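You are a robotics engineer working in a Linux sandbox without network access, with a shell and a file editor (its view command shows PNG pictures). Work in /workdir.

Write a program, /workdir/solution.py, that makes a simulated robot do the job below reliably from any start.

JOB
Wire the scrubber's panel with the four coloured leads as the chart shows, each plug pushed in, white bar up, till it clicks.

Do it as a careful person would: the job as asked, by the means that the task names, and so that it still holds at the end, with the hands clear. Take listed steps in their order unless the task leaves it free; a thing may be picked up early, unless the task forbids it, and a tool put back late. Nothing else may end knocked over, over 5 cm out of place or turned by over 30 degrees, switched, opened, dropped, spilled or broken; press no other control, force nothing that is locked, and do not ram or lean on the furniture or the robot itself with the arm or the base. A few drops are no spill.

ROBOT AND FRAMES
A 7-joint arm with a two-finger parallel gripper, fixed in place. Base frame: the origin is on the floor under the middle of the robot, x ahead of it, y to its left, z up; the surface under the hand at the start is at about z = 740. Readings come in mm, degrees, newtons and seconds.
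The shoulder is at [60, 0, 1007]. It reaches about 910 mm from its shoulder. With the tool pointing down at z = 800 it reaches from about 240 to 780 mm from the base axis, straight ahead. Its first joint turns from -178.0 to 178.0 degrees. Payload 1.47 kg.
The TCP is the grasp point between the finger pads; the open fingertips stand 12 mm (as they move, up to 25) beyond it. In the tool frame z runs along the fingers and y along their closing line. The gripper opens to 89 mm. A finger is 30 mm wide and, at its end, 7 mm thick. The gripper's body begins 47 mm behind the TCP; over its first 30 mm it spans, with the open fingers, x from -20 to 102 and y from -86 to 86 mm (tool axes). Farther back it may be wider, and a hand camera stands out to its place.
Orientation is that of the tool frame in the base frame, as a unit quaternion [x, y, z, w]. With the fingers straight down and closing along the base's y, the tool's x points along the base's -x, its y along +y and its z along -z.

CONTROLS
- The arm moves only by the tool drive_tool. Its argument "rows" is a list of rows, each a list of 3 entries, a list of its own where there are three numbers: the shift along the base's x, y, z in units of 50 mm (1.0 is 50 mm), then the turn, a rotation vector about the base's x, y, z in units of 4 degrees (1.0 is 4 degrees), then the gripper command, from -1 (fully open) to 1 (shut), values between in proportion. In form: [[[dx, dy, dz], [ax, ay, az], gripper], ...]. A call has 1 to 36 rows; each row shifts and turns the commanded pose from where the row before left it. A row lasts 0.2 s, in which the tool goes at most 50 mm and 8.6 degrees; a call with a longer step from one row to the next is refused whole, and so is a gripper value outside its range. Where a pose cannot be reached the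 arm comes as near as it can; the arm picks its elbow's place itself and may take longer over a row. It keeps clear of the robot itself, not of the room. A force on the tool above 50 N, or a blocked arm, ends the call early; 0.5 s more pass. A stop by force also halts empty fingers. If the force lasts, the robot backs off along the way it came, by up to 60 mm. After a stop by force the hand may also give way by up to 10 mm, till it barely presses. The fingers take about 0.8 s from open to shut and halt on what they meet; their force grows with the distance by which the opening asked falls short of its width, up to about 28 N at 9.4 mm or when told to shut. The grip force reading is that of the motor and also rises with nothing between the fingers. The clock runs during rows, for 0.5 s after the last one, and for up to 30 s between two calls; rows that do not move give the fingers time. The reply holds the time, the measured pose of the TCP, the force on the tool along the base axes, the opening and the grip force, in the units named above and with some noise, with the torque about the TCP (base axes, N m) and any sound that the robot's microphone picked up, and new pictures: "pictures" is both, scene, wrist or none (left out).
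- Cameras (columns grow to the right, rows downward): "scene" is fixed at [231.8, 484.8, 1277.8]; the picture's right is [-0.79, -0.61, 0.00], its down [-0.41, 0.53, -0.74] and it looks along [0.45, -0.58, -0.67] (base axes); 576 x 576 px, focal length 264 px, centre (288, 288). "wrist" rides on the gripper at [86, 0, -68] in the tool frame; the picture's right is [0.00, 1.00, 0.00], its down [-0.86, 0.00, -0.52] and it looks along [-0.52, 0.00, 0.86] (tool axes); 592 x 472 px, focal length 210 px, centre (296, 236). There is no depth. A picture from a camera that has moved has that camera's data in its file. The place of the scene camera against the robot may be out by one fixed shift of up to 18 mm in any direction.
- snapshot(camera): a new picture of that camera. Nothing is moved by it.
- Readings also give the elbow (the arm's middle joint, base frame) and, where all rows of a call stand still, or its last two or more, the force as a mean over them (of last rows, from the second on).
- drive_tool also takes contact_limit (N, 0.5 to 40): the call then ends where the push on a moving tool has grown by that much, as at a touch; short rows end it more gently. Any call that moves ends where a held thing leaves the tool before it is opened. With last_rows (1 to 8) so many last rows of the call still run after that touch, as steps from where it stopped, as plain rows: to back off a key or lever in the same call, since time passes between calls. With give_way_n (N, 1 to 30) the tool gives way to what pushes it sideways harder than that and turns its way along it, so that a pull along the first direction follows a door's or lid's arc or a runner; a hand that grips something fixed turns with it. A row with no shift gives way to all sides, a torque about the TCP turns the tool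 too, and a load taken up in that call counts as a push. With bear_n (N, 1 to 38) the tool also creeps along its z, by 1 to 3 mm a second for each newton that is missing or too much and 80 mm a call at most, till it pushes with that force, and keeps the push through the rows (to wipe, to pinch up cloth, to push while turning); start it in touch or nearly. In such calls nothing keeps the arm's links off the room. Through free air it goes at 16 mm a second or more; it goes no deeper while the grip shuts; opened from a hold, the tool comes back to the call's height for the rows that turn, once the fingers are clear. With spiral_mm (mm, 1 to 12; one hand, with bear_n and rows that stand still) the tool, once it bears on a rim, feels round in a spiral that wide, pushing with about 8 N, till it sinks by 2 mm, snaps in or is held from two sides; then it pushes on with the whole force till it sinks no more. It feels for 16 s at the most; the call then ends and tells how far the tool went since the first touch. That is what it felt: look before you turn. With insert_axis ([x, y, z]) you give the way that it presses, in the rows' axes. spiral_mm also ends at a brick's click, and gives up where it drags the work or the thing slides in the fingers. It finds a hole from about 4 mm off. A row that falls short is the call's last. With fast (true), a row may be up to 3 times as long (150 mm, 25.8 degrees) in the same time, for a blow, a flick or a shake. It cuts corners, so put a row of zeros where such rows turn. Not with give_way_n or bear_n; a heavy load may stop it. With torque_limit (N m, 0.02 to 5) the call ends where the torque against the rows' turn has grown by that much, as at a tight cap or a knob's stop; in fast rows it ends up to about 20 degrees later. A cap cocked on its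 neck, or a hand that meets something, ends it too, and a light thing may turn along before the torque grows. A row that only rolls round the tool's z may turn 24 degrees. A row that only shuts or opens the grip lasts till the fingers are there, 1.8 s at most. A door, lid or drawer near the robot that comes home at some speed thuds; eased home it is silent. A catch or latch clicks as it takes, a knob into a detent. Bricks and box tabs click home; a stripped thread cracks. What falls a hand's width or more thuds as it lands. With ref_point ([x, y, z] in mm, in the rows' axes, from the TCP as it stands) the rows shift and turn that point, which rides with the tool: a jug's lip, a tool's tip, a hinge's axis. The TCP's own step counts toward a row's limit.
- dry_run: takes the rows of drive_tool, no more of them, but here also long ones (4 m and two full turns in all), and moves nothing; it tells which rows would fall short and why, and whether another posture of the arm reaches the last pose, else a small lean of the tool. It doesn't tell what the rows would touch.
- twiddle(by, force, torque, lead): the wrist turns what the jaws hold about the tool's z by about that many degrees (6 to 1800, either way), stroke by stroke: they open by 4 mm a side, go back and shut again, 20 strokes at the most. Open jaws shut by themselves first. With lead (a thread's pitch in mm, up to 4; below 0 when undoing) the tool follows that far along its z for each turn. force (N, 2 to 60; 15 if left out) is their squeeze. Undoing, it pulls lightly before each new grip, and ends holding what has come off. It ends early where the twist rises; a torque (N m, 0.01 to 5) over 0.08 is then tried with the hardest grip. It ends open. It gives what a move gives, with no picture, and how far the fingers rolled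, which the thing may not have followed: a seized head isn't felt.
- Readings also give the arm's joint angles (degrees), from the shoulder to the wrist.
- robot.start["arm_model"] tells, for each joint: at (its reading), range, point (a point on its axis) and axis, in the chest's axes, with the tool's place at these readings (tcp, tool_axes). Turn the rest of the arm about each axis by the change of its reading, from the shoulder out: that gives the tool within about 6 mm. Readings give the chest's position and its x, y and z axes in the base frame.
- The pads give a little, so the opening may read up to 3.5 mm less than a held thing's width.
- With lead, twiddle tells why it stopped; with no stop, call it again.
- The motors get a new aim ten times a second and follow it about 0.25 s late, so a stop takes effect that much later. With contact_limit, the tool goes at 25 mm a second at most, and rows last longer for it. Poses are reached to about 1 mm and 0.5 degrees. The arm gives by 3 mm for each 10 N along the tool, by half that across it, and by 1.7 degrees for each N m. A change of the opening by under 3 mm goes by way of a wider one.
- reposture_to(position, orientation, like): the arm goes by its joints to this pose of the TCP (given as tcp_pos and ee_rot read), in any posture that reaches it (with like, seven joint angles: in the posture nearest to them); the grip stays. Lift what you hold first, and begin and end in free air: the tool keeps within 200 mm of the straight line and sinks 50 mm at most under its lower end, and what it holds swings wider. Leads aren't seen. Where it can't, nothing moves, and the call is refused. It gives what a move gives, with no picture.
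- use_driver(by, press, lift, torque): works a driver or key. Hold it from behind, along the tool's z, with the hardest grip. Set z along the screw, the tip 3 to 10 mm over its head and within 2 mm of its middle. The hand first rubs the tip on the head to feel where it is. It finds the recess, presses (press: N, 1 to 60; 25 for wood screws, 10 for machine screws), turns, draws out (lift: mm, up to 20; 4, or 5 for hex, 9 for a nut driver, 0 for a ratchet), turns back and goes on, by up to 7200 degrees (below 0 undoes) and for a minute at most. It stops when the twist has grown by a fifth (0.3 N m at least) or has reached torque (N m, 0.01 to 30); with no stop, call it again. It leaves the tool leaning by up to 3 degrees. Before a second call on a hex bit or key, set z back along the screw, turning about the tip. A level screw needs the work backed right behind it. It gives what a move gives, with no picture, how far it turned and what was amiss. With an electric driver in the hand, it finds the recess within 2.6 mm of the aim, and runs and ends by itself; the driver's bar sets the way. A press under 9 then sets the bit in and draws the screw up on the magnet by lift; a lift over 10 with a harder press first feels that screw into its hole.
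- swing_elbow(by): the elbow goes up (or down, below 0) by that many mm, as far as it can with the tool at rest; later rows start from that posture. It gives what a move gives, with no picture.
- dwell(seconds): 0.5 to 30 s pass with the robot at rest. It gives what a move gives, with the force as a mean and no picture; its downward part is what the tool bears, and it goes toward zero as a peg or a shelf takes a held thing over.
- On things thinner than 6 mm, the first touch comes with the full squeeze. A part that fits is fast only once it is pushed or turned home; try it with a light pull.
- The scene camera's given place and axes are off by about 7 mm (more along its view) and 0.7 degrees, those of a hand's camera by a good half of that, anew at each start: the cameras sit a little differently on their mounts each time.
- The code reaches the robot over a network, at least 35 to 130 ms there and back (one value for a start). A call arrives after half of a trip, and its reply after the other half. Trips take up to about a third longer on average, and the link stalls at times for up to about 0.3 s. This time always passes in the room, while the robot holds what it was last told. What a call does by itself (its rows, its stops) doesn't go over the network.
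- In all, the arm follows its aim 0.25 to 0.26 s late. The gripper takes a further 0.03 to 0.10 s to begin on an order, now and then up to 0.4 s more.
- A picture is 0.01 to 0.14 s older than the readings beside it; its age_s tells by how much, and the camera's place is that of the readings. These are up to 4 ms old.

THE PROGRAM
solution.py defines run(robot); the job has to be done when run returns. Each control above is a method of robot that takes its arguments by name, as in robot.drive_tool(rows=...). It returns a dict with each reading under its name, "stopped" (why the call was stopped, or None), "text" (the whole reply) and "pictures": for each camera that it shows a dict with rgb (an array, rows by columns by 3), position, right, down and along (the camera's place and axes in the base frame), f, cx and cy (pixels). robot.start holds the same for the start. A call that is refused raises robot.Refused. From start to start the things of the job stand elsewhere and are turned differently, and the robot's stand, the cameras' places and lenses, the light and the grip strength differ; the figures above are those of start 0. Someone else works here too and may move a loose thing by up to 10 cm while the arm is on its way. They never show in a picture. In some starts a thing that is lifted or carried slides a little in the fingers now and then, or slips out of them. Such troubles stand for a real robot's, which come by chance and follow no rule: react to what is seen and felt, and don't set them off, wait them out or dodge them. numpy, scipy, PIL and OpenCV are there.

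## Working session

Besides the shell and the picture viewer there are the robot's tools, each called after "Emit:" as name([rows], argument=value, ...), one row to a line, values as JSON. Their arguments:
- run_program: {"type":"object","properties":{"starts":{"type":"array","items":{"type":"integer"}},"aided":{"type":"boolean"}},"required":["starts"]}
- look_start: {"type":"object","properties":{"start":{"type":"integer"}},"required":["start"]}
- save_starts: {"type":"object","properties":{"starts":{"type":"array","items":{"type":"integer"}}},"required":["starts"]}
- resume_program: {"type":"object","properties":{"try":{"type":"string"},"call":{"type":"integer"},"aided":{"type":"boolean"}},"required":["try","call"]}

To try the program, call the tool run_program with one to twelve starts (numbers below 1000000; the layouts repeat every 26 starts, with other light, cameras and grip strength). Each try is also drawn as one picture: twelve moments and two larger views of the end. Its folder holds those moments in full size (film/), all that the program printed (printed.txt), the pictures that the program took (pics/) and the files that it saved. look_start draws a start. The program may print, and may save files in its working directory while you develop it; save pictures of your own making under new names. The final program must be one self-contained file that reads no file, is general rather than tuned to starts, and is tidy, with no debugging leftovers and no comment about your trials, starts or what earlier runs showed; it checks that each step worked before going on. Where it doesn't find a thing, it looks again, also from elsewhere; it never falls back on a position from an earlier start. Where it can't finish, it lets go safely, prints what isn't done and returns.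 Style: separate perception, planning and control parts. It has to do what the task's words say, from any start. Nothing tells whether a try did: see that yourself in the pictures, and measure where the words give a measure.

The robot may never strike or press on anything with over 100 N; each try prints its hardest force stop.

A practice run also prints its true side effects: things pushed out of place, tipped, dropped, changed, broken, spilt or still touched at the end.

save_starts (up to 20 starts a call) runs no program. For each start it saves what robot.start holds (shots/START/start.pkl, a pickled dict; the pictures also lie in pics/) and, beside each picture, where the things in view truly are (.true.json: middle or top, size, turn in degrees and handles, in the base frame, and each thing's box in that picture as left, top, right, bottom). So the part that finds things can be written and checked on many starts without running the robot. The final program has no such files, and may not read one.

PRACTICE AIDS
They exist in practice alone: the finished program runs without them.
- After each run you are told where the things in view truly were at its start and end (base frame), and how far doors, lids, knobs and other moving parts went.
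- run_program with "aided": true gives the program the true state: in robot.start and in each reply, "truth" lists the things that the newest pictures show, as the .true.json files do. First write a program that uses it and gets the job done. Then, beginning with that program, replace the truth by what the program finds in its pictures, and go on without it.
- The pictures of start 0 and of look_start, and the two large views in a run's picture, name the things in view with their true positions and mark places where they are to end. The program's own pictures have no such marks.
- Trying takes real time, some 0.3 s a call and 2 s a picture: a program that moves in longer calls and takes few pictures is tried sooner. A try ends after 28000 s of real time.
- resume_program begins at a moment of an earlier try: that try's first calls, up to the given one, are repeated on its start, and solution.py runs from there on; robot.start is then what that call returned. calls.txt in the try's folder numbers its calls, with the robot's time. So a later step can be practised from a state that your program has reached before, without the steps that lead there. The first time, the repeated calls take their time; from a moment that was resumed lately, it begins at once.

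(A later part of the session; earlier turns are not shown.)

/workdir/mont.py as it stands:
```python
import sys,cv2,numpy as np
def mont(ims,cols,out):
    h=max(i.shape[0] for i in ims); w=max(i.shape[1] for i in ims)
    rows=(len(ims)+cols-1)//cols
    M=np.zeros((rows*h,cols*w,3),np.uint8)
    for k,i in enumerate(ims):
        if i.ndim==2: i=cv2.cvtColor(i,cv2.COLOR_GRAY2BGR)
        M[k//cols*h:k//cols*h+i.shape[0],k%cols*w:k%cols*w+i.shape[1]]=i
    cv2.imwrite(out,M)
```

Emit:
run_program(starts=[290,316,342,368,314,340,297,299,300,311,302,291])

```text
start 290: the program ran to its end; ended at 790 s after 465 calls; force stops 0; side effects: none; picture: runs/040_start290/film.png
truly, at the start (base frame, mm): red lead middle [451.0, 168.0, 745.0]; red plug middle [425.0, 290.0, 748.0], turned -48.0 degrees; red plug middle [527.0, 269.0, 748.0], turned -114.0 degrees; blue lead middle [359.0, 333.0, 743.0]; blue plug middle [424.0, 432.0, 748.0], turned 40.0 degrees; blue plug middle [490.0, 353.0, 748.0], turned 13.0 degrees; yellow lead middle [523.0, -54.0, 742.0]; yellow plug middle [578.0, 60.0, 748.0], turned -166.0 degrees; yellow plug middle [645.0, -20.0, 748.0], turned -140.0 degrees; green lead middle [503.0, 103.0, 745.0]; green plug middle [573.0, 207.0, 749.0], turned -150.0 degrees; green plug middle [630.0, 118.0, 748.0], turned -168.0 degrees
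truly, at the end (base frame, mm): red lead middle [439.0, 295.0, 765.0]; red plug middle [404.0, 461.0, 780.0], turned 85.0 degrees; red plug middle [592.0, 274.0, 780.0], turned 107.0 degrees; blue lead middle [468.0, 259.0, 761.0]; blue plug middle [475.0, 390.0, 780.0], turned -19.0 degrees; blue plug middle [627.0, 238.0, 780.0], turned 34.0 degrees; yellow lead middle [583.0, 147.0, 766.0]; yellow plug middle [557.0, 309.0, 780.0], turned 37.0 degrees; yellow plug middle [744.0, 122.0, 780.0], turned -42.0 degrees; green lead middle [664.0, 55.0, 759.0]; green plug middle [663.0, 203.0, 780.0], turned -24.0 degrees; green plug middle [815.0, 51.0, 780.0], turned -57.0 degrees
All eight plugs are home.

start 316: the program ran to its end; ended at 942 s after 539 calls; force stops 0; side effects: none; picture: runs/040_start316/film.png
truly, at the start (base frame, mm): red lead middle [451.0, 167.0, 745.0]; red plug middle [425.0, 290.0, 748.0], turned -48.0 degrees; red plug middle [527.0, 269.0, 748.0], turned -114.0 degrees; blue lead middle [359.0, 333.0, 743.0]; blue plug middle [424.0, 432.0, 748.0], turned 40.0 degrees; blue plug middle [491.0, 353.0, 748.0], turned 13.0 degrees; yellow lead middle [523.0, -54.0, 742.0]; yellow plug middle [578.0, 60.0, 748.0], turned -166.0 degrees; yellow plug middle [645.0, -20.0, 748.0], turned -140.0 degrees; green lead middle [503.0, 102.0, 745.0]; green plug middle [573.0, 207.0, 749.0], turned -150.0 degrees; green plug middle [630.0, 118.0, 748.0], turned -168.0 degrees
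truly, at the end (base frame, mm): red lead middle [436.0, 296.0, 765.0]; red plug middle [405.0, 461.0, 780.0], turned -4.0 degrees; red plug middle [592.0, 273.0, 780.0], turned 26.0 degrees; blue lead middle [469.0, 261.0, 763.0]; blue plug middle [475.0, 390.0, 780.0], turned -3.0 degrees; blue plug middle [627.0, 238.0, 780.0], turned -18.0 degrees; yellow lead middle [592.0, 142.0, 763.0]; yellow plug middle [557.0, 309.0, 780.0], turned 88.0 degrees; yellow plug middle [744.0, 121.0, 780.0], turned -9.0 degrees; green lead middle [669.0, 51.0, 759.0]; green plug middle [663.0, 203.0, 780.0], turned 46.0 degrees; green plug middle [815.0, 51.0, 780.0], turned -28.0 degrees
Setback with a green plug: the arm was stopped: stopped in row 5: the force on the tool changed by as much as was asked; the commanded pose now lies on the row's line, as far along as the tool got
All eight plugs are home.

start 342: the program ran to its end; ended at 723 s after 421 calls; force stops 0; side effects: none; picture: runs/040_start342/film.png
truly, at the start (base frame, mm): red lead middle [451.0, 167.0, 745.0]; red plug middle [425.0, 290.0, 748.0], turned -48.0 degrees; red plug middle [527.0, 269.0, 748.0], turned -114.0 degrees; blue lead middle [359.0, 333.0, 743.0]; blue plug middle [424.0, 432.0, 748.0], turned 40.0 degrees; blue plug middle [491.0, 353.0, 748.0], turned 13.0 degrees; yellow lead middle [523.0, -54.0, 742.0]; yellow plug middle [578.0, 60.0, 748.0], turned -166.0 degrees; yellow plug middle [645.0, -20.0, 748.0], turned -140.0 degrees; green lead middle [503.0, 102.0, 745.0]; green plug middle [573.0, 207.0, 749.0], turned -150.0 degrees; green plug middle [630.0, 118.0, 748.0], turned -168.0 degrees
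truly, at the end (base frame, mm): red lead middle [437.0, 296.0, 766.0]; red plug middle [405.0, 461.0, 780.0], turned 92.0 degrees; red plug middle [592.0, 274.0, 780.0], turned 43.0 degrees; blue lead middle [470.0, 258.0, 762.0]; blue plug middle [475.0, 390.0, 780.0], turned 174.0 degrees; blue plug middle [627.0, 238.0, 780.0], turned 72.0 degrees; yellow lead middle [583.0, 148.0, 763.0]; yellow plug middle [557.0, 309.0, 780.0], turned 90.0 degrees; yellow plug middle [744.0, 121.0, 780.0], turned 1.0 degrees; green lead middle [664.0, 54.0, 759.0]; green plug middle [663.0, 203.0, 780.0], turned 67.0 degrees; green plug middle [814.0, 51.0, 779.0], turned 63.0 degrees
All eight plugs are home.

start 368: the program ran to its end; ended at 795 s after 457 calls; force stops 0; side effects: none; picture: runs/040_start368/film.png
truly, at the start (base frame, mm): red lead middle [451.0, 167.0, 745.0]; red plug middle [425.0, 290.0, 748.0], turned -48.0 degrees; red plug middle [527.0, 269.0, 748.0], turned -114.0 degrees; blue lead middle [359.0, 333.0, 743.0]; blue plug middle [424.0, 432.0, 748.0], turned 40.0 degrees; blue plug middle [491.0, 353.0, 748.0], turned 13.0 degrees; yellow lead middle [523.0, -54.0, 742.0]; yellow plug middle [578.0, 60.0, 748.0], turned -166.0 degrees; yellow plug middle [645.0, -20.0, 748.0], turned -140.0 degrees; green lead middle [503.0, 102.0, 745.0]; green plug middle [573.0, 207.0, 749.0], turned -150.0 degrees; green plug middle [630.0, 118.0, 748.0], turned -168.0 degrees
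truly, at the end (base frame, mm): red lead middle [439.0, 294.0, 766.0]; red plug middle [405.0, 461.0, 780.0], turned -91.0 degrees; red plug middle [592.0, 274.0, 780.0], turned 104.0 degrees; blue lead middle [467.0, 260.0, 763.0]; blue plug middle [475.0, 390.0, 780.0], turned -85.0 degrees; blue plug middle [627.0, 238.0, 780.0], turned 124.0 degrees; yellow lead middle [585.0, 147.0, 760.0]; yellow plug middle [557.0, 309.0, 780.0], turned 167.0 degrees; yellow plug middle [744.0, 121.0, 780.0], turned -78.0 degrees; green lead middle [664.0, 54.0, 758.0]; green plug middle [662.0, 202.0, 779.0], turned 53.0 degrees; green plug middle [814.0, 51.0, 780.0], turned 152.0 degrees
The arm kept its posture: a call was refused: it found no way there; nothing moved
All eight plugs are home.

start 314: the program ran to its end; ended at 841 s after 477 calls; force stops 0; side effects: none; picture: runs/040_start314/film.png
truly, at the start (base frame, mm): red lead middle [314.0, 355.0, 743.0]; red plug middle [314.0, 482.0, 748.0], turned -112.0 degrees; red plug middle [409.0, 439.0, 748.0], turned -114.0 degrees; blue lead middle [171.0, 505.0, 743.0]; blue plug middle [182.0, 631.0, 748.0], turned -119.0 degrees; blue plug middle [273.0, 580.0, 748.0], turned -115.0 degrees; yellow lead middle [550.0, 144.0, 743.0]; yellow plug middle [648.0, 225.0, 748.0], turned -170.0 degrees; yellow plug middle [675.0, 124.0, 748.0], turned -166.0 degrees; green lead middle [393.0, 348.0, 745.0]; green plug middle [495.0, 422.0, 748.0], turned -128.0 degrees; green plug middle [515.0, 320.0, 748.0], turned -30.0 degrees
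truly, at the end (base frame, mm): red lead middle [326.0, 477.0, 761.0]; red plug middle [299.0, 638.0, 780.0], turned -20.0 degrees; red plug middle [486.0, 450.0, 780.0], turned -39.0 degrees; blue lead middle [371.0, 418.0, 760.0]; blue plug middle [369.0, 567.0, 780.0], turned 0.0 degrees; blue plug middle [521.0, 415.0, 780.0], turned 135.0 degrees; yellow lead middle [478.0, 325.0, 759.0]; yellow plug middle [451.0, 486.0, 780.0], turned 129.0 degrees; yellow plug middle [638.0, 298.0, 780.0], turned 66.0 degrees; green lead middle [556.0, 233.0, 759.0]; green plug middle [557.0, 379.0, 780.0], turned -121.0 degrees; green plug middle [708.0, 227.0, 780.0], turned 37.0 degrees
All eight plugs are home.

start 340: the program ran to its end; ended at 848 s after 481 calls; force stops 0; side effects: none; picture: runs/040_start340/film.png
truly, at the start (base frame, mm): red lead middle [314.0, 355.0, 743.0]; red plug middle [314.0, 482.0, 748.0], turned -112.0 degrees; red plug middle [409.0, 439.0, 748.0], turned -114.0 degrees; blue lead middle [171.0, 505.0, 743.0]; blue plug middle [182.0, 631.0, 748.0], turned -119.0 degrees; blue plug middle [273.0, 580.0, 748.0], turned -115.0 degrees; yellow lead middle [550.0, 144.0, 743.0]; yellow plug middle [648.0, 225.0, 748.0], turned -170.0 degrees; yellow plug middle [675.0, 124.0, 748.0], turned -166.0 degrees; green lead middle [393.0, 348.0, 745.0]; green plug middle [495.0, 422.0, 748.0], turned -128.0 degrees; green plug middle [515.0, 320.0, 748.0], turned -30.0 degrees
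truly, at the end (base frame, mm): red lead middle [327.0, 476.0, 761.0]; red plug middle [299.0, 638.0, 780.0], turned 72.0 degrees; red plug middle [486.0, 450.0, 780.0], turned -52.0 degrees; blue lead middle [372.0, 418.0, 759.0]; blue plug middle [369.0, 567.0, 780.0], turned 90.0 degrees; blue plug middle [521.0, 415.0, 780.0], turned 68.0 degrees; yellow lead middle [478.0, 325.0, 759.0]; yellow plug middle [451.0, 486.0, 780.0], turned 107.0 degrees; yellow plug middle [638.0, 298.0, 780.0], turned 114.0 degrees; green lead middle [556.0, 234.0, 759.0]; green plug middle [557.0, 380.0, 780.0], turned 157.0 degrees; green plug middle [709.0, 228.0, 780.0], turned 125.0 degrees
All eight plugs are home.

start 297: the program ran to its end; ended at 754 s after 422 calls; force stops 0; side effects: none; picture: runs/040_start297/film.png
truly, at the start (base frame, mm): red lead middle [427.0, -80.0, 743.0]; red plug middle [505.0, 19.0, 748.0], turned -151.0 degrees; red plug middle [554.0, -73.0, 748.0], turned -144.0 degrees; blue lead middle [314.0, 154.0, 743.0]; blue plug middle [436.0, 186.0, 748.0], turned 157.0 degrees; blue plug middle [418.0, 83.0, 748.0], turned -180.0 degrees; yellow lead middle [417.0, -388.0, 743.0]; yellow plug middle [537.0, -347.0, 748.0], turned 169.0 degrees; yellow plug middle [527.0, -450.0, 748.0], turned 173.0 degrees; green lead middle [327.0, -104.0, 744.0]; green plug middle [437.0, -42.0, 748.0], turned -176.0 degrees; green plug middle [445.0, -153.0, 748.0], turned -175.0 degrees
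truly, at the end (base frame, mm): red lead middle [467.0, 56.0, 764.0]; red plug middle [562.0, 190.0, 780.0], turned -45.0 degrees; red plug middle [562.0, -75.0, 780.0], turned -38.0 degrees; blue lead middle [458.0, -18.0, 760.0]; blue plug middle [562.0, 90.0, 780.0], turned -59.0 degrees; blue plug middle [562.0, -125.0, 780.0], turned -59.0 degrees; yellow lead middle [467.0, -158.0, 762.0]; yellow plug middle [562.0, -25.0, 780.0], turned -55.0 degrees; yellow plug middle [562.0, -290.0, 780.0], turned -28.0 degrees; green lead middle [458.0, -282.0, 759.0]; green plug middle [562.0, -175.0, 780.0], turned -32.0 degrees; green plug middle [562.0, -390.0, 780.0], turned -69.0 degrees
All eight plugs are home.

start 299: the program ran to its end; ended at 720 s after 397 calls; force stops 0; side effects: none; picture: runs/040_start299/film.png
truly, at the start (base frame, mm): red lead middle [411.0, 180.0, 745.0]; red plug middle [433.0, 302.0, 748.0], turned -93.0 degrees; red plug middle [521.0, 246.0, 748.0], turned 66.0 degrees; blue lead middle [201.0, 336.0, 743.0]; blue plug middle [175.0, 460.0, 748.0], turned -101.0 degrees; blue plug middle [277.0, 437.0, 748.0], turned -98.0 degrees; yellow lead middle [691.0, 29.0, 743.0]; yellow plug middle [677.0, 155.0, 748.0], turned -113.0 degrees; yellow plug middle [776.0, 122.0, 748.0], turned -126.0 degrees; green lead middle [422.0, 175.0, 743.0]; green plug middle [494.0, 299.0, 748.0], turned 81.0 degrees; green plug middle [545.0, 166.0, 748.0], turned -161.0 degrees
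truly, at the end (base frame, mm): red lead middle [335.0, 400.0, 763.0]; red plug middle [299.0, 567.0, 780.0], turned 84.0 degrees; red plug middle [486.0, 380.0, 780.0], turned 77.0 degrees; blue lead middle [366.0, 366.0, 762.0]; blue plug middle [369.0, 496.0, 780.0], turned 126.0 degrees; blue plug middle [521.0, 344.0, 780.0], turned 98.0 degrees; yellow lead middle [470.0, 266.0, 763.0]; yellow plug middle [450.0, 415.0, 780.0], turned 111.0 degrees; yellow plug middle [638.0, 228.0, 780.0], turned 80.0 degrees; green lead middle [557.0, 162.0, 759.0]; green plug middle [557.0, 309.0, 780.0], turned 99.0 degrees; green plug middle [709.0, 157.0, 780.0], turned 79.0 degrees
All eight plugs are home.

start 300: the program ran to its end; ended at 805 s after 454 calls; force stops 0; side effects: none; picture: runs/040_start300/film.png
truly, at the start (base frame, mm): red lead middle [429.0, -158.0, 743.0]; red plug middle [538.0, -93.0, 748.0], turned -170.0 degrees; red plug middle [550.0, -196.0, 748.0], turned -169.0 degrees; blue lead middle [468.0, 188.0, 743.0]; blue plug middle [594.0, 191.0, 748.0], turned 157.0 degrees; blue plug middle [554.0, 95.0, 748.0], turned 162.0 degrees; yellow lead middle [315.0, -410.0, 743.0]; yellow plug middle [440.0, -391.0, 748.0], turned 138.0 degrees; yellow plug middle [412.0, -491.0, 748.0], turned 175.0 degrees; green lead middle [385.0, -321.0, 743.0]; green plug middle [488.0, -275.0, 748.0], turned 4.0 degrees; green plug middle [508.0, -377.0, 748.0], turned -32.0 degrees
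truly, at the end (base frame, mm): red lead middle [467.0, -44.0, 763.0]; red plug middle [562.0, 90.0, 780.0], turned -64.0 degrees; red plug middle [562.0, -175.0, 780.0], turned -58.0 degrees; blue lead middle [458.0, -119.0, 759.0]; blue plug middle [562.0, -10.0, 780.0], turned 67.0 degrees; blue plug middle [562.0, -225.0, 780.0], turned -6.0 degrees; yellow lead middle [467.0, -259.0, 765.0]; yellow plug middle [562.0, -125.0, 780.0], turned 85.0 degrees; green lead middle [459.0, -373.0, 760.0]; green plug middle [562.0, -275.0, 780.0], turned -51.0 degrees
Setback with a green plug: the fingers did not close squarely on the plug's cable alone
All eight plugs are home.

start 311: the program ran to its end; ended at 805 s after 440 calls; force stops 0; side effects: none; picture: runs/040_start311/film.png
truly, at the start (base frame, mm): red lead middle [452.0, 287.0, 743.0]; red plug middle [522.0, 390.0, 748.0], turned -124.0 degrees; red plug middle [578.0, 302.0, 748.0], turned -136.0 degrees; blue lead middle [334.0, 407.0, 743.0]; blue plug middle [388.0, 521.0, 748.0], turned -140.0 degrees; blue plug middle [456.0, 442.0, 748.0], turned -135.0 degrees; yellow lead middle [472.0, 56.0, 742.0]; yellow plug middle [562.0, 139.0, 749.0], turned -162.0 degrees; yellow plug middle [599.0, 49.0, 748.0], turned -169.0 degrees; green lead middle [481.0, 179.0, 745.0]; green plug middle [498.0, 310.0, 749.0], turned -120.0 degrees; green plug middle [594.0, 236.0, 748.0], turned -115.0 degrees
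truly, at the end (base frame, mm): red lead middle [369.0, 436.0, 765.0]; red plug middle [334.0, 602.0, 780.0], turned 149.0 degrees; red plug middle [521.0, 415.0, 780.0], turned 81.0 degrees; blue lead middle [398.0, 400.0, 761.0]; blue plug middle [405.0, 532.0, 780.0], turned 75.0 degrees; blue plug middle [556.0, 380.0, 780.0], turned 127.0 degrees; yellow lead middle [511.0, 289.0, 767.0]; yellow plug middle [486.0, 450.0, 780.0], turned 132.0 degrees; yellow plug middle [673.0, 263.0, 781.0], turned -133.0 degrees; green lead middle [594.0, 196.0, 760.0]; green plug middle [592.0, 344.0, 780.0], turned 159.0 degrees; green plug middle [744.0, 192.0, 780.0], turned 144.0 degrees
Setback with a blue plug: the plug is not home
Setback with a blue plug: the plug is not home
All eight plugs are home.

start 302: the program ran to its end; ended at 741 s after 435 calls; force stops 0; side effects: none; picture: runs/040_start302/film.png
truly, at the start (base frame, mm): red lead middle [275.0, 291.0, 743.0]; red plug middle [345.0, 396.0, 748.0], turned -145.0 degrees; red plug middle [400.0, 308.0, 748.0], turned -143.0 degrees; blue lead middle [200.0, 420.0, 743.0]; blue plug middle [256.0, 533.0, 748.0], turned -141.0 degrees; blue plug middle [322.0, 452.0, 748.0], turned -136.0 degrees; yellow lead middle [524.0, 84.0, 743.0]; yellow plug middle [610.0, 177.0, 748.0], turned -162.0 degrees; yellow plug middle [651.0, 81.0, 748.0], turned -158.0 degrees; green lead middle [424.0, 240.0, 743.0]; green plug middle [524.0, 317.0, 748.0], turned 13.0 degrees; green plug middle [547.0, 216.0, 748.0], turned 13.0 degrees
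truly, at the end (base frame, mm): red lead middle [326.0, 405.0, 763.0]; red plug middle [299.0, 567.0, 780.0], turned 127.0 degrees; red plug middle [486.0, 380.0, 780.0], turned 135.0 degrees; blue lead middle [372.0, 347.0, 760.0]; blue plug middle [369.0, 496.0, 780.0], turned 37.0 degrees; blue plug middle [521.0, 344.0, 780.0], turned 136.0 degrees; yellow lead middle [478.0, 253.0, 764.0]; yellow plug middle [450.0, 415.0, 780.0], turned 141.0 degrees; yellow plug middle [638.0, 228.0, 780.0], turned 171.0 degrees; green lead middle [559.0, 160.0, 759.0]; green plug middle [556.0, 309.0, 780.0], turned 125.0 degrees; green plug middle [708.0, 157.0, 780.0], turned 158.0 degrees
All eight plugs are home.

start 291: the program ran to its end; ended at 921 s after 517 calls; force stops 0; side effects: none; picture: runs/040_start291/film.png
truly, at the start (base frame, mm): red lead middle [394.0, 291.0, 743.0]; red plug middle [415.0, 415.0, 748.0], turned -120.0 degrees; red plug middle [501.0, 357.0, 748.0], turned -119.0 degrees; blue lead middle [300.0, 437.0, 743.0]; blue plug middle [285.0, 562.0, 748.0], turned -107.0 degrees; blue plug middle [385.0, 531.0, 748.0], turned -103.0 degrees; yellow lead middle [543.0, 0.0, 742.0]; yellow plug middle [574.0, 123.0, 748.0], turned -127.0 degrees; yellow plug middle [655.0, 59.0, 748.0], turned -77.0 degrees; green lead middle [505.0, 117.0, 743.0]; green plug middle [498.0, 228.0, 748.0], turned 68.0 degrees; green plug middle [600.0, 213.0, 748.0], turned 61.0 degrees
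truly, at the end (base frame, mm): red lead middle [397.0, 407.0, 759.0]; red plug middle [557.0, 380.0, 780.0], turned 68.0 degrees; blue lead middle [441.0, 349.0, 760.0]; blue plug middle [592.0, 344.0, 780.0], turned 87.0 degrees; yellow lead middle [548.0, 254.0, 759.0]; yellow plug middle [709.0, 228.0, 780.0], turned -19.0 degrees; green lead middle [622.0, 170.0, 760.0]; green plug middle [627.0, 309.0, 780.0], turned 109.0 degrees; green plug middle [779.0, 157.0, 780.0], turned 117.0 degrees
Setback with a green plug: the arm was stopped: stopped in row 3: the force on the tool changed by as much as was asked; the commanded pose now lies on the row's line, as far along as the tool got
All eight plugs are home.
```

```bash
cd /workdir; for s in 290 316 368 311 291; do echo == $s; grep -E "^(STEP|Setb|The arm)" runs/040_start$s/log.txt | cut -c1-75; done; cat ends.py
```

```text
== 290
STEP lay green body -> None side 1 gap 36.0 cost 0.0/-18.1 hand [-79.  -7. 
STEP insert red body -> 0 side 1 gap 36.0 cost 0.0/0.0 hand [-124.  151.   
STEP insert yellow body -> 6 side 1 gap 36.0 cost 0.0/0.0 hand [-188. -220.
STEP insert green body -> 7 side 1 gap 36.0 cost 2.7/7.7 hand [-108. -109. 
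STEP drag blue cable -> None side -1 gap 22.0 cost 5.0/15.9 hand [-118.  27
STEP insert blue body -> 1 side -1 gap 36.0 cost 0.1/0.1 hand [-51. 220.  2
STEP insert red body -> 3 side -1 gap 36.0 cost 0.0/0.0 hand [-61.  56.  26
STEP insert blue body -> 4 side 1 gap 31.0 cost 5.2/15.0 hand [-43. 149.  2
STEP insert green body -> 5 side 1 gap 36.0 cost 0.0/15.2 hand [-97. -44.  
STEP drag yellow cable -> None side 1 gap 22.0 cost 6.5/19.4 hand [-216. -1
STEP drag yellow cable -> None side 1 gap 22.0 cost 6.5/21.2 hand [-212. -2
STEP drag yellow cable -> None side 1 gap 22.0 cost 7.0/24.0 hand [-222. -2
STEP insert yellow body -> 2 side 1 gap 27.0 cost 13.6/13.6 hand [-120. -12
STEP press green body -> 7 side 1 gap 33.0 cost 2.0/2.0 hand [ -29. -290.  
STEP press yellow body -> 6 side 1 gap 33.0 cost 0.0/0.0 hand [ -21. -190. 
STEP press green body -> 5 side 1 gap 33.0 cost 0.0/0.0 hand [-22. -75.  57
STEP press blue body -> 4 side 1 gap 33.0 cost 0.0/0.0 hand [-21. -25.  57.
STEP press red body -> 3 side 1 gap 33.0 cost 0.0/0.0 hand [-21.  25.  57.]
STEP press yellow body -> 2 side 1 gap 33.0 cost 0.0/0.0 hand [-22.  75.  5
STEP press blue body -> 1 side 1 gap 33.0 cost 0.0/0.0 hand [-22. 190.  57.
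STEP press red body -> 0 side 1 gap 33.0 cost 0.0/0.0 hand [-23. 290.  57.]
== 316
STEP lay green body -> None side -1 gap 36.0 cost 0.0/-17.5 hand [-79.  -7.
STEP insert green body -> 7 side 1 gap 36.0 cost 2.3/5.8 hand [-105. -105. 
STEP insert red body -> 0 side 1 gap 36.0 cost 0.0/4.9 hand [-123.  150.   
STEP insert yellow body -> 6 side 1 gap 36.0 cost 0.0/4.0 hand [-189. -220.
STEP drag green cable -> None side 1 gap 22.0 cost 5.0/15.9 hand [-131.  -4
STEP insert yellow body -> 2 side 1 gap 36.0 cost 0.0/0.0 hand [ -76. -137.
STEP drag blue cable -> None side 1 gap 22.0 cost 4.9/15.2 hand [-61. 259. 
STEP insert blue body -> 1 side 1 gap 36.0 cost 0.4/0.4 hand [-66. 237.  26
STEP insert red body -> 3 side -1 gap 36.0 cost 0.3/26.0 hand [-69.   9.  3
STEP insert blue body -> 4 side 1 gap 31.0 cost 6.2/26.7 hand [-43. 148.  2
STEP drag green cable -> None side 1 gap 22.0 cost 16.9/36.7 hand [-142. -1
Setback with a green plug: the arm was stopped: stopped in row 5: the force
STEP drag green cable -> None side 1 gap 14.0 cost 10.6/20.6 hand [-112.   
STEP drag green cable -> None side 1 gap 22.0 cost 9.0/20.9 hand [-168. -17
STEP drag green cable -> None side 1 gap 22.0 cost 7.0/16.8 hand [-172. -16
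STEP insert green body -> 5 side 1 gap 36.0 cost 5.5/6.7 hand [-157.  -90. 
STEP press red body -> 0 side 1 gap 33.0 cost 0.0/0.0 hand [-22. 290.  57.]
STEP press blue body -> 1 side 1 gap 33.0 cost 0.0/0.0 hand [-22. 190.  57.
STEP press yellow body -> 2 side 1 gap 33.0 cost 0.0/0.0 hand [-24.  75.  5
STEP press red body -> 3 side 1 gap 33.0 cost 0.0/0.0 hand [-22.  25.  57.]
STEP press blue body -> 4 side 1 gap 33.0 cost 0.0/0.0 hand [-22. -25.  57.
STEP press green body -> 5 side 1 gap 33.0 cost 0.0/0.0 hand [-22. -75.  57
STEP press yellow body -> 6 side 1 gap 33.0 cost 0.0/0.0 hand [ -22. -190. 
STEP press green body -> 7 side 1 gap 33.0 cost 2.0/2.0 hand [ -30. -290.  
== 368
STEP lay green body -> None side 1 gap 36.0 cost 0.0/-18.1 hand [-78.  -7. 
STEP insert red body -> 0 side 1 gap 36.0 cost 0.0/0.0 hand [-124.  152.   
The arm kept its posture: a call was refused: it found no way there; nothin
STEP insert yellow body -> 6 side 1 gap 36.0 cost 0.0/0.0 hand [-188. -219.
STEP insert green body -> 7 side 1 gap 36.0 cost 2.5/7.2 hand [-108. -110. 
STEP drag blue cable -> None side -1 gap 22.0 cost 5.5/16.1 hand [-129.  28
STEP insert blue body -> 1 side -1 gap 36.0 cost 0.1/0.1 hand [-46. 231.  2
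STEP drag green cable -> None side 1 gap 22.0 cost 5.0/16.6 hand [-132.  -4
STEP insert red body -> 3 side -1 gap 36.0 cost 9.3/9.8 hand [-133.  -43.  
STEP insert yellow body -> 2 side 1 gap 31.0 cost 3.6/4.1 hand [-139. -124.
STEP insert green body -> 5 side 1 gap 36.0 cost 0.0/0.0 hand [-186.  -30. 
STEP insert blue body -> 4 side 1 gap 31.0 cost 5.0/5.0 hand [-41. 147.  28
STEP press red body -> 0 side 1 gap 33.0 cost 0.0/0.0 hand [-22. 290.  57.]
STEP press blue body -> 1 side 1 gap 33.0 cost 0.0/0.0 hand [-22. 190.  57.
STEP press yellow body -> 2 side 1 gap 33.0 cost 0.0/0.0 hand [-22.  75.  5
STEP press red body -> 3 side 1 gap 33.0 cost 0.0/0.0 hand [-22.  25.  57.]
STEP press blue body -> 4 side 1 gap 33.0 cost 0.0/0.0 hand [-22. -25.  57.
STEP press green body -> 5 side 1 gap 33.0 cost 0.0/0.0 hand [-23. -75.  57
STEP press yellow body -> 6 side 1 gap 33.0 cost 0.9/0.9 hand [ -21. -190. 
STEP press green body -> 7 side 1 gap 33.0 cost 2.0/2.0 hand [ -29. -290.  
== 311
STEP insert red body -> 0 side -1 gap 36.0 cost 0.0/0.0 hand [-36.   8.  26
STEP insert blue body -> 1 side -1 gap 36.0 cost 0.0/2.6 hand [-37. 194.  2
STEP insert green body -> 5 side 1 gap 36.0 cost 2.9/3.4 hand [-144.   75. 
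STEP insert red body -> 3 side -1 gap 36.0 cost 0.0/0.5 hand [-116.   10.  
STEP insert blue body -> 4 side -1 gap 36.0 cost 0.0/0.0 hand [-45.  92.  2
STEP insert yellow body -> 2 side -1 gap 36.0 cost 0.0/0.0 hand [-184. -192
STEP insert green body -> 7 side 1 gap 36.0 cost 0.8/1.3 hand [ -93. -151. 
STEP press blue body -> 4 side 1 gap 28.0 cost 8.8/8.8 hand [-27. -25.  57.
Setback with a blue plug: the plug is not home
STEP press blue body -> 4 side 1 gap 28.0 cost 5.3/9.3 hand [-33. -25.  57.
STEP press blue body -> 4 side 1 gap 28.0 cost 7.0/15.0 hand [-29. -25.  57
STEP press blue body -> 4 side 1 gap 28.0 cost 6.4/18.4 hand [-31. -25.  57
Setback with a blue plug: the plug is not home
STEP lay yellow body -> None side 1 gap 31.0 cost 1.0/17.2 hand [-197. -192
STEP insert yellow body -> 6 side 1 gap 36.0 cost 0.0/0.4 hand [-106. -156.
STEP press red body -> 0 side -1 gap 33.0 cost 0.0/0.5 hand [-22. 290.  57.
STEP press blue body -> 1 side 1 gap 33.0 cost 0.0/0.0 hand [-22. 190.  57.
STEP press yellow body -> 2 side 1 gap 33.0 cost 0.0/0.0 hand [-22.  75.  5
STEP press red body -> 3 side 1 gap 33.0 cost 0.0/0.0 hand [-22.  25.  57.]
STEP press blue body -> 4 side 1 gap 33.0 cost 0.0/0.0 hand [-23. -25.  57.
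STEP press green body -> 5 side 1 gap 33.0 cost 0.0/0.0 hand [-23. -75.  57
STEP press yellow body -> 6 side 1 gap 33.0 cost 0.8/0.8 hand [ -25. -190. 
STEP press green body -> 7 side 1 gap 33.0 cost 0.8/0.8 hand [ -26. -290.  
== 291
STEP insert red body -> 0 side -1 gap 36.0 cost 0.0/0.0 hand [-93. 149.  26
STEP insert green body -> 7 side 1 gap 36.0 cost 0.8/2.6 hand [-107. -129. 
STEP insert red body -> 3 side -1 gap 36.0 cost 0.0/4.2 hand [-70.  66.  26
STEP insert yellow body -> 2 side 1 gap 36.0 cost 0.0/0.5 hand [-188. -169.
STEP lay yellow body -> None side 1 gap 36.0 cost 0.0/16.9 hand [-155. -193
STEP drag yellow body -> None side 1 gap 36.0 cost 0.0/18.5 hand [-159. -19
STEP lay green body -> None side -1 gap 31.0 cost 3.6/13.1 hand [-54.  95. 
Setback with a green plug: the arm was stopped: stopped in row 3: the force
STEP lay yellow body -> None side -1 gap 36.0 cost 0.0/21.8 hand [-175. -13
STEP drag green cable -> None side 1 gap 22.0 cost 5.0/21.3 hand [-64. -15.
STEP insert green body -> 5 side 1 gap 36.0 cost 0.0/0.0 hand [-134.  -54. 
STEP insert yellow body -> 6 side 1 gap 36.0 cost 0.0/1.8 hand [ -94. -156.
STEP insert blue body -> 4 side 1 gap 31.0 cost 10.6/10.6 hand [-44. 245.  
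STEP insert blue body -> 1 side 1 gap 36.0 cost 0.0/0.0 hand [-64. 178.  27
STEP press green body -> 7 side 1 gap 33.0 cost 1.4/1.4 hand [ -28. -290.  
STEP press yellow body -> 6 side 1 gap 28.0 cost 1.7/1.7 hand [ -22. -190. 
STEP press green body -> 5 side 1 gap 33.0 cost 0.0/0.0 hand [-22. -75.  57
STEP press blue body -> 4 side 1 gap 33.0 cost 0.0/0.0 hand [-22. -25.  57.
STEP press red body -> 3 side 1 gap 33.0 cost 0.0/0.0 hand [-22.  25.  57.]
STEP press yellow body -> 2 side 1 gap 33.0 cost 0.0/0.0 hand [-24.  75.  5
STEP press blue body -> 1 side 1 gap 33.0 cost 0.0/0.0 hand [-21. 190.  57.
STEP press red body -> 0 side -1 gap 33.0 cost 0.0/0.5 hand [-22. 290.  57.
# ends.py RUN start:yaw:x:y ... (x, y = true end place of the PUMP plug): crops of all eight sockets from each try's last pictures
import sys,glob,json,cv2,numpy as np
from mont import mont
Y=np.array([290,190,75,25,-25,-75,-190,-290.])
ims=[]
for arg in sys.argv[2:]:
    st,yaw,x,y=arg.split(':'); yaw=np.radians(float(yaw))
    left=np.array([-np.sin(yaw),np.cos(yaw),0]); p0=np.array([float(x),float(y),780.])
    fs=sorted(glob.glob(f'runs/{sys.argv[1]}_start{st}/pics/*_wrist.json'),key=lambda f:int(f.split('/')[-1].split('_')[0]))[-5:]
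    for j,sy in enumerate(Y):
        p=p0+(sy-290)*left; best=None
        for f in fs:
            c=json.load(open(f)); d=p-c['position']; z=d@c['along']
            u,v=d@c['right']/z*c['f']+c['cx'],d@c['down']/z*c['f']+c['cy']
            cost=np.linalg.norm(d)+(1e3 if not(30<u<560 and 30<v<330) else 0)
            if best is None or cost<best[0]: best=(cost,f,u,v,z,c)
        _,f,u,v,z,c=best
        im=cv2.imread(f[:-5]+'.png')
        q=p+10*np.array([np.cos(yaw),np.sin(yaw),0])-c['position']; zz=q@c['along']
        du,dv=q@c['right']/zz*c['f']+c['cx']-u,q@c['down']/zz*c['f']+c['cy']-v
        M=cv2.getRotationMatrix2D((u,v),np.degrees(np.arctan2(dv,du))+90,2.3*z/c['f']); M[:,2]+=np.array([75,70])-[u,v]
        t=cv2.warpAffine(im,M,(150,110),flags=cv2.INTER_CUBIC)
        if j==0: cv2.putText(t,st,(2,105),0,0.5,(255,255,255),2)
        ims.append(t)
mont(ims,8,'v/a.png')
```

```bash
cd /workdir && cat src/a_model.py | head -60; grep -vE '^\s*log(_[a-z]+)?\(' src/e_control.py | sed -n 1,260p
```

```text
"""Wires the scrubber's panel as its chart shows.

The file has four parts: the shapes of the things, perception, planning and control.
Lengths are in mm, angles in degrees, and a pose is a 4 x 4 matrix.

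Panel frame: the origin is on the table under the middle of the sockets' fronts; x points into
the sockets, y to the left, z up.
Plug frame: the origin is the plug's middle; x points along its nose, z to its white bar.
"""
import contextlib
import copy
import functools
import itertools
from dataclasses import dataclass, replace

import cv2
import numpy as np
from scipy import ndimage
from scipy.optimize import least_squares
from scipy.spatial.transform import Rotation

# ======================================================================================
# Shapes
# ======================================================================================

TABLE_Z = 740.0
SHOULDER = np.array([60.0, 0.0, 1007.0])

SOCKET_NAMES = ("PUMP", "VALVE", "1", "2", "3", "4", "FLOAT", "HOURS")
SOCKET_Y = (290.0, 190.0, 75.0, 25.0, -25.0, -75.0, -190.0, -290.0)
SOCKET_Z = 40.0
LABEL_X = 14.0
TABLE_FRONT, TABLE_HALF_WIDTH = -300.0, 615.0

# The leads' colours, as red, green and blue relative to the table's colour.
COLOURS = {
    "red": np.array([1.10, 0.37, 0.39]),
    "yellow": np.array([1.30, 1.15, 0.38]),
    "green": np.array([0.35, 0.90, 0.59]),
    "blue": np.array([0.33, 0.55, 1.20]),
}

# A plug's body has a nose in front, and behind it a boot from which the cable comes.
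PLUG_TIP, PLUG_FRONT, PLUG_BACK, PLUG_TAIL = 23.0, 12.0, -14.0, -23.0
PLUG_HALF_WIDTH, PLUG_HALF_HEIGHT = 10.5, 8.0
CABLE_LENGTH = 390.0
CABLE_STEP = 6.0
STIFF_LENGTH = 165.0    # so far from its plug, a cable still takes it along sideways

FULL_GAP = 89.0
FINGER_HALF_WIDTH, FINGER_THICKNESS, FINGER_LENGTH = 15.0, 7.0, 25.0


def pose(position=(0, 0, 0), yaw=0.0, pitch=0.0, roll=0.0):
    """A pose whose x axis is turned left by yaw and raised by pitch, then rolled about itself."""
    matrix = np.eye(4)
    matrix[:3, :3] = Rotation.from_euler("ZYX", [yaw, -pitch, roll], degrees=True).as_matrix()
    matrix[:3, 3] = position
    return matrix



# ======================================================================================
# Control
# ======================================================================================

class Setback(Exception):
    """A step did not work out; the job goes on from a fresh look."""


class Arm:
    """Moves the hand between poses given in the panel's frame, and takes pictures."""

    def __init__(self, robot):
        self.robot, self.reply = robot, robot.start
        self.frame, self.mount = np.eye(4), np.eye(4)
        self.table_colour = None
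        self.grip = -1.0
        self.snaps = self.pops = 0

    @property
    def hand(self):
        tool = np.eye(4)
        tool[:3, :3] = Rotation.from_quat(self.reply["ee_rot"]).as_matrix()
        tool[:3, 3] = self.reply["tcp_pos"]
        return inverse(self.frame) @ tool @ TOOL_IN_HAND

    @property
    def gap(self):
        return self.reply["finger_gap"]

    @property
    def side(self):
        return 1 if self.reply["joint angles"][6] > 0 else -1

    @property
    def contorted(self):
        """Whether the first joint is near its stop or the wrist has flipped over."""
        joints = self.reply["joint angles"]
        return abs(joints[0]) > 125 or joints[5] < 0

    def _call(self, control, **arguments):
        try:
            return control(**arguments)
        except self.robot.Refused as refusal:
            raise Setback(f"a call was refused: {refusal}") from refusal

    def _act(self, control, **arguments):
        self.reply = self._call(control, **arguments)
        heard = str(self.reply.get("heard", ""))
        self.snaps += heard.count("snap")
        self.pops += heard.count("pop")

    def _rows(self, waypoints, stride, turn):
        rows, here = [], self.frame @ self.hand
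        for waypoint in waypoints:
            there = self.frame @ waypoint
            shift = there[:3, 3] - here[:3, 3]
            spin = Rotation.from_matrix(there[:3, :3] @ here[:3, :3].T).as_rotvec(degrees=True)
            count = int(np.ceil(max(np.linalg.norm(shift) / stride, np.linalg.norm(spin) / turn) - 1e-3))
            if count:
                rows += [[(shift / count / 50).tolist(), (spin / count / 4).tolist(), self.grip]] * count
                here = there
        return rows

    def _still(self, count):
        return [[[0, 0, 0], [0, 0, 0], self.grip]] * count

    def _drive(self, rows, **options):
        """Runs rows; returns whether they ran to their end."""
        for first in range(0, len(rows), 36):
            self._act(self.robot.drive_tool, rows=rows[first:first + 36], **options)
            if self.reply["stopped"]:
                return False
        return True

    def can_follow(self, *waypoints):
        rows = self._rows(waypoints, 4000, 60) + self._still(1)
        return "short" not in self._call(self.robot.dry_run, rows=rows)["text"]

    def move(self, *waypoints, stride=36.0, **guard):
        """Goes along a way on which nothing should resist."""
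        if not self._drive(self._rows(waypoints, stride, 7.0) + self._still(1), **guard):
            raise Setback(f"the arm was stopped: {self.reply['stopped']}")
        if distance(self.hand, waypoints[-1]) > 12:
            raise Setback("the arm fell short")

    def settle(self, target, tolerance, tries=4):
        """Goes to a pose nearby and takes out what is left of the error."""
        for _ in range(tries):
            error = inverse(target) @ self.hand
            turn = np.degrees(Rotation.from_matrix(error[:3, :3]).magnitude())
            if np.abs(error[:3, 3]).max() < tolerance and turn < 1.5 * tolerance:
                return
            self.move(target, stride=6.0)

    def feel(self, *waypoints, force, stride):
        """Goes slowly along a way until something resists with this force."""
        self._drive(self._rows(waypoints, stride, 2.0) + self._still(1), contact_limit=force)

    def search_and_push(self, force):
        """Feels for an opening with what is held, and pushes it in along the panel's x."""
        self._drive(self._still(4), bear_n=force, spiral_mm=5, insert_axis=self.frame[:3, 0].tolist())

    def open(self, gap, wait=True):
        self.grip = float(np.clip(1 - 2 * gap / FULL_GAP, -1, 1))
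        if wait:
            self._drive(self._still(2))

    def wind_wrist(self, side, bearing):
        """Goes to the plain posture at this bearing (base frame), high up, with the wrist on this side."""
        for radius, shoulder, elbow in ((460, 10, 103), (530, 20, 88), (410, -15, 125)):
            place = pose([SHOULDER[0], 0, TABLE_Z + 260], bearing) @ pose([radius, 0, 0])
            self._drive(self._rows([inverse(self.frame) @ place @ pose(yaw=35 * self.side)], 36.0, 7.0))
            tool = place @ pose(yaw=35 * side) @ TOOL_IN_HAND
            try:
                return self._act(self.robot.reposture_to, position=tool[:3, 3].tolist(),
                                 orientation=Rotation.from_matrix(tool[:3, :3]).as_quat().tolist(),
                                 like=[bearing, shoulder, 0, elbow, 0, 180 - shoulder - elbow, 145 * side])
            except Setback as setback:
                print("The arm kept its posture:", setback)
        raise Setback("the arm found no way to its plain posture")

    def view_of(self, picture):
        view = View(picture, self.gap)
        view.camera = inverse(self.frame) @ view.reported @ self.mount
        if self.table_colour is not None:
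            view.sort_colours(self.table_colour)
        return view

    def look(self):
        self._drive(self._still(1), pictures="wrist")
        return self.view_of(self.reply["pictures"]["wrist"])


class Job:
    """Finds the panel, reads the chart, and then looks, plans and acts until all plugs are in."""

    MOST_STEPS = 60
    LIGHT = 4.0         # N: a touch
    GUARD = 7.0         # N: less than it takes to pull a plug out
    PUSH = 20.0         # N: enough to push a plug home
    # The least and the most that the shut fingers' opening may read, for each kind of step.
    GAPS = {"insert": (20, 22.8), "press": (20, 24), "lay": (15, 28), "drag": (0.5, 32), "haul": (0.5, 12)}

    def __init__(self, robot):
        self.robot, self.arm = robot, Arm(robot)
        self.wiring = None
        self.views = []
        self.table = Table({}, [], {})
        self.home = set()       # the sockets whose plugs clicked, or were felt to be home
        self.tried = []

    @property
    def reach(self):
        return Reach(self.arm.frame, self.arm.side)

    @property
    def planner(self):
        return Planner(self.reach, self.table, self.wiring, self.tried)

    def travel(self, hand, side, *onward):
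        """Goes over the panel's height to a pose from which the arm can go on to the others."""
        arm = self.arm

        def route():
            return [self.reach.overhead(arm.hand, arm.side), self.reach.overhead(hand, side), hand]

        if side != arm.side or arm.contorted or not arm.can_follow(*route(), *onward):
            arm.move(route()[0])
            arm.wind_wrist(side, self.reach.bearing(hand[:3, 3]) + heading(arm.frame))
            if not arm.can_follow(*route(), *onward):
                raise Setback("out of reach")
        arm.move(*route())

    # ---- Looking ----

    def look_from(self, viewpoints):
        """Pictures from those of the camera's places (x, y, z, yaw, pitch) that the arm gets to."""
        views = []
        self.arm.open(FULL_GAP, wait=False)
        for *camera, yaw, pitch in viewpoints:
            hand = self.reach.viewpoint(np.array(camera, float), yaw, pitch)
            try:
                if hand is not None:
                    self.travel(hand, self.arm.side)
                    views.append(self.arm.look())
            except Setback as setback:
                print("No picture from there:", setback)
        return views

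    def find_panel(self):
        """Seeks the panel from where the hand is and, failing that, from all around."""
        arm = self.arm
        first = arm.look()
        arm.wind_wrist(arm.side, 0)
        if self.measure_panel(first):
            return
        for bearing in (0, 40, -40, 80, -80):
            arm.wind_wrist(arm.side, bearing)
            lookout = pose([SHOULDER[0], 0, TABLE_Z + 320], bearing) @ pose([380, 0, 0], pitch=12)
            arm.move(inverse(arm.frame) @ lookout)
            if self.measure_panel(arm.look()):
                return
        raise Setback("the panel was not found")

    def measure_panel(self, view):
        """If the view shows the panel, looks at it closely and takes it for the frame of all poses."""
        arm, side = self.arm, self.arm.side
        rough, score = search_panel(view)
        if score < 0.35:
            return False
        arm.frame = rough
        views = self.look_from([(-190, 0, 250, 0, 12)])
        rough, score = search_panel(views[0]) if views else (rough, 0)
        if score < 0.45:
            return False
        arm.frame = rough
        views += self.look_from([(-130, 150 * side, 215, -10 * side, 0),
                                 (-170, -170 * side, 210, 45 * side, 10),
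                                 (-200, 0, 170, 10 * side, 35)])
        fit = calibrate(views, rough)
        if fit.agreement < 0.7 or len(views) < 3:
            return False
        arm.frame, arm.mount = fit.panel, fit.mount
        for view in views:
            view.camera = fit.camera(view)
        arm.table_colour = table_colour(views)
        return True

    def find_wiring(self):
        for viewpoint in ((-70, 0, 320, 0, 42), (-130, 80, 300, 0, 48), (-130, -80, 300, 0, 48),
                          (-40, 0, 300, 0, 55), (-100, 0, 360, 0, 35)):
            for view in self.look_from([viewpoint]):
                self.wiring = read_chart(view)
            if self.wiring:
                return
        raise Setback("the chart could not be read")

    def survey(self, effort):
        """Looks along the panel and notes all plugs and cables.

        After the sound of a plug coming out, no plug counts as home until it has been pressed again.
        """
        popped, self.arm.pops = self.arm.pops, 0
        if popped:
            self.home = set()
        viewpoints = survey_viewpoints(self.table, effort, not self.views, popped)
        if abs(self.arm.hand[1, 3] - viewpoints[0][1]) > abs(self.arm.hand[1, 3] - viewpoints[-1][1]):
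            viewpoints.reverse()
        views = self.look_from(viewpoints)
        if len(views) < 2:
            raise Setback("the table could not be looked over")
        self.views, self.table = views, read_table(views, self.wiring, self.table)
        self.home &= {socket for socket in self.table.seated if not self.in_doubt(socket)}

    def in_doubt(self, socket):
        """Whether this plug is seen to be short of home, or is due to be pressed.

        Cables tug at the plugs while the work goes on. So when all are in, each is pressed once,
```

```bash
cd /workdir && grep -vE '^\s*log(_[a-z]+)?\(' src/e_control.py | sed -n 260,500p
```

```text
        Cables tug at the plugs while the work goes on. So when all are in, each is pressed once,
        and once more if it is then a little out of line with the rest.
        """
        offsets = {other: (plug.pose - socket_pose(other))[:3, 3] for other, plug in self.table.seated.items()}
        x, y, z = offsets[socket] - np.median(list(offsets.values()), axis=0)
        due = 2 if np.linalg.norm([min(x, 0), y, 0.6 * z]) > 0.9 else 1
        return offsets[socket][0] < -4 or (len(offsets) == len(SOCKET_Y) and self.planner.presses(socket) < due)

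    # ---- Handling ----

    def aim(self, step):
        """Takes a close look at the plug; returns the step's grasp, set right by what that shows."""
        grasp, old = step.grasp, step.grasp.plug
        others = [plug.pose for plug in self.table.loose if plug is not old and plug.colour == old.colour]
        patch = Patch(self.arm.look().without(bulk_of(others)), old.colour, old.place)
        alone, cost = refine_plug([patch], old.pose, [15, 15, 0, 0, 0, 30])
        match = match_of([patch], cost)
        least, farthest = (0.2, 9) if step.kind == "drag" else (0.45, 5)
        if match < least or distance(alone, old.pose) > farthest:
            raise Setback("the plug is no longer where it was")
        earlier = patches_of(self.views, old.colour, old.place, others=others)[:2]
        new = fit_plug([patch] + earlier, old.colour, alone)
        change = footprint(new.pose) @ inverse(footprint(old.pose))
        return replace(grasp, plug=replace(old, pose=change @ old.pose), hand=change @ grasp.hand)

    def come_down(self, step):
        """Brings the open fingers down to the step's grasp; returns that, set right by sight."""
        arm, grasp = self.arm, step.grasp
        arm.open(grasp.gap, wait=False)
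        rise = [0, 0, 43 if grasp.hand[2, 3] < 50 else 20]
        self.travel(shifted(backed_off(grasp.hand), rise), step.side, grasp.hand, *step.path, *step.further)
        if grasp.part != "cable" and step.kind != "press":
            grasp = self.aim(step)
        arm.settle(shifted(backed_off(grasp.hand), rise), 1.0, tries=2)
        arm.feel(backed_off(grasp.hand), grasp.hand, force=self.GUARD, stride=5)
        if grasp.part == "body" and arm.reply["stopped"] and 3 < distance(arm.hand, grasp.hand) < 10:
            # The fingers are astride the plug already; drawn in, they get past a neighbour.
            arm.open(grasp.plug.width + 3)
            arm.feel(grasp.hand, force=self.GUARD, stride=2)
        if distance(arm.hand, grasp.hand) > 5:
            raise Setback("something is under the fingers")
        if not arm.reply["stopped"]:
            arm.settle(grasp.hand, 1.2, tries=1)
        return grasp

    def take_hold(self, step):
        """Comes down on the step's grasp and shuts the fingers; returns the grasp as it came out."""
        arm, grasp = self.arm, self.come_down(step)
        if not arm.can_follow(*step.path, *step.further):
            raise Setback("the arm could not go on from the grasp")
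        arm.open(0)
        grasp = replace(grasp, hand=arm.hand)
        thinnest, thickest = self.GAPS[step.kind]
        if not thinnest <= arm.gap <= thickest:
            raise Setback(f"the fingers did not close squarely on the plug's {grasp.part} alone")
        return grasp

    def carry(self, grasp, path):
        """Follows a path with what is held. If a cable snags, takes the plug back."""
        arm = self.arm
        try:
            arm.move(*path, stride=20, contact_limit=self.GUARD)
        except Setback:
            if arm.gap > 1:
                far = np.linalg.norm((arm.hand - grasp.hand)[:2, 3]) > 30 and (arm.hand - grasp.hand)[2, 3] > 15
                back = grasp.carrying(arm.hand @ grasp.held, grasp.hand @ grasp.held)[1:-1] if far else []
                arm.move(*back, shifted(grasp.hand, [0, 0, 6]), stride=20, contact_limit=1.3 * self.GUARD)
                arm.feel(shifted(grasp.hand, [0, 0, 1.5]), force=self.LIGHT, stride=5)
            raise

    def set_down(self, grasp, path):
        self.carry(grasp, path[:-1])
        self.arm.feel(path[-1], force=self.LIGHT, stride=5)

    def push_home(self, held, socket):
        """Pushes a plug whose nose touches its socket; returns whether it clicked.

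        One that jams askew on its way in is turned about its nose onto the socket's axis and pushed again.
        """
        arm, snaps = self.arm, self.arm.snaps
        for _ in range(2):
            arm.search_and_push(self.PUSH)
            plug = arm.hand @ held
            x, y, z = (socket_pose(socket) - plug)[:3, 3]
            if arm.snaps > snaps or x > 8.5:
                break
            nose = pose(plug[:3, 3] + [PLUG_TIP, y, z])
            yaw, pitch = np.clip(np.degrees(np.arctan2([-y, -z], PLUG_TIP)) + [0, NOSE_UP / 2], -12, 12)
            arm.feel(nose @ pose(yaw=yaw, pitch=pitch) @ inverse(nose) @ arm.hand, force=self.GUARD, stride=0.8)
        return arm.snaps > snaps

    def push_in(self, grasp, socket):
        """Lines the plug up with its socket by sight and pushes it in till it clicks, in a few tries."""
        arm, held = self.arm, grasp.held
        around = Surroundings(self.table, grasp.plug)
        for _ in range(3):
            held = measure_held(arm.look(), grasp.plug.colour, arm.hand, held)
            if held is None:
                raise Setback("the plug is no longer in the fingers")
            entered = shifted(socket_pose(socket), [-4, 0, 0]) @ inverse(held)
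            if around.collides(entered, 22.0) or self.reach.slack(entered, arm.side) < -3:
                raise Setback("the plug has slid too far in the fingers")
            start = shifted(before_socket(socket), [4, 0, 0]) @ inverse(held)
            arm.settle(start, 0.8, tries=2)
            arm.feel(shifted(arm.hand, [23, 0, 0]), force=self.LIGHT, stride=1.5)
            touched = (arm.hand @ held)[0, 3]
            if self.push_home(held, socket):
                return
            arm.move(shifted(arm.hand, [start[0, 3] - 4 - arm.hand[0, 3], 0, 0]), stride=5)
            held = held_by_touch(held, entered, -PLUG_TIP - touched)
        raise Setback("the plug would not go in")

    def insert(self, step):
        """Carries a plug to its socket and pushes it in; if that fails, lays it down near by."""
        arm, grasp = self.arm, self.take_hold(step)
        self.carry(grasp, grasp.carrying(grasp.hand @ grasp.held, before_socket(step.socket)))
        try:
            self.push_in(grasp, step.socket)
        except Setback:
            if arm.gap > 10:
                path = self.planner.putting_down(replace(grasp, plug=step.grasp.plug), arm.hand @ grasp.held)
                self.set_down(grasp, path)
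                self.note_moved(step.grasp.plug, arm.hand @ grasp.held)
            raise
        self.table.loose.remove(step.grasp.plug)
        self.note_home(step)

    def rearrange(self, step):
        grasp = self.take_hold(step)
        self.set_down(grasp, step.path)
        self.note_moved(step.grasp.plug, self.arm.hand @ grasp.held)

    def note_home(self, step):
        self.table.seated[step.socket] = replace(step.grasp.plug, pose=socket_pose(step.socket))
        self.home.add(step.socket)

    def note_moved(self, plug, place):
        self.table.loose = [replace(plug, pose=place) if other is plug else other for other in self.table.loose]

    def press(self, step):
        """Takes a plug that is in its socket again, pushes it, and feels whether it is home."""
        arm, grasp = self.arm, self.take_hold(step)
        home = socket_pose(step.socket) @ inverse(grasp.held)
        arm.feel(shifted(arm.hand, [(home - arm.hand)[0, 3] + 13, 0, 0]), force=self.PUSH, stride=0.8)
        if (home - arm.hand)[0, 3] > 4 and not self.push_home(grasp.held, step.socket):
            raise Setback("the plug is not home")
        self.note_home(step)

    def let_go(self):
        """Opens the fingers a little and takes the hand up."""
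        arm = self.arm
        if arm.grip > 0.99:
            arm.open(arm.gap + 9)
        clear = shifted(arm.hand, 22 * arm.hand[:3, 2] - [2, 0, 0])
        up = shifted(clear, [-8, 0, max(0, SAFE_Z - 50 - clear[2, 3])])
        with contextlib.suppress(Setback):      # a move may end just where the plug leaves the fingers
            return arm.move(clear, up, stride=20)
        arm.move(up, stride=20)

    def attempt(self, step):
        """Does a step and leaves the hand empty and up, whatever happens."""
        self.tried.append(step)
        try:
            {"insert": self.insert, "press": self.press}.get(step.kind, self.rearrange)(step)
            if step.kind == "insert":
                self.tried = [old for old in self.tried[:-1] if old.kind != "press"]
        except Setback as setback:
            print(f"Setback with a {step.grasp.plug.colour} plug: {setback}")
        finally:
            self.let_go()

    def work(self, effort):
        """Does what the last look calls for; returns whether there was anything to be done.

        Plugs that stick in their sockets but may have come loose are pressed home first.
        """
        missing = len(SOCKET_Y) - len(self.table.seated) - len(self.table.loose)
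        doubtful = sorted(set(self.table.seated) - self.home, reverse=bool(self.arm.hand[1, 3] < 0))
        steps = [step for step in map(self.planner.pressing, doubtful) if step]
        if not steps and (effort or not missing):
            steps = [step for step in [self.planner.next_step()] if step]
        for step in steps:
            self.attempt(step)
        return bool(steps)

    def wire(self):
        effort = 0
        for _ in range(self.MOST_STEPS):
            try:
                self.survey(effort)
                if len(self.home) == len(SOCKET_Y):
                    return
                lost = len(self.table.seated) + len(self.table.loose) < len(SOCKET_Y)
                effort = int(lost) if self.work(effort) else effort + 1
            except (Setback, ValueError) as setback:
                print("Setback:", setback)
                effort += 1
            if effort > 5:
                return

    def run(self):
        try:
            self.find_panel()
            self.find_wiring()
            self.wire()
        except Setback as setback:
            print("Cannot go on:", setback)
        for socket, name in enumerate(SOCKET_NAMES):
            if socket not in self.table.seated:
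                print(f"Not done: there is no plug in socket {name}.")
            elif socket not in self.home:
                print(f"Not done: the plug in socket {name} may not be home.")
        if len(self.home) == len(SOCKET_Y):
            print("All eight plugs are home.")


def run(robot):
    Job(robot).run()
```

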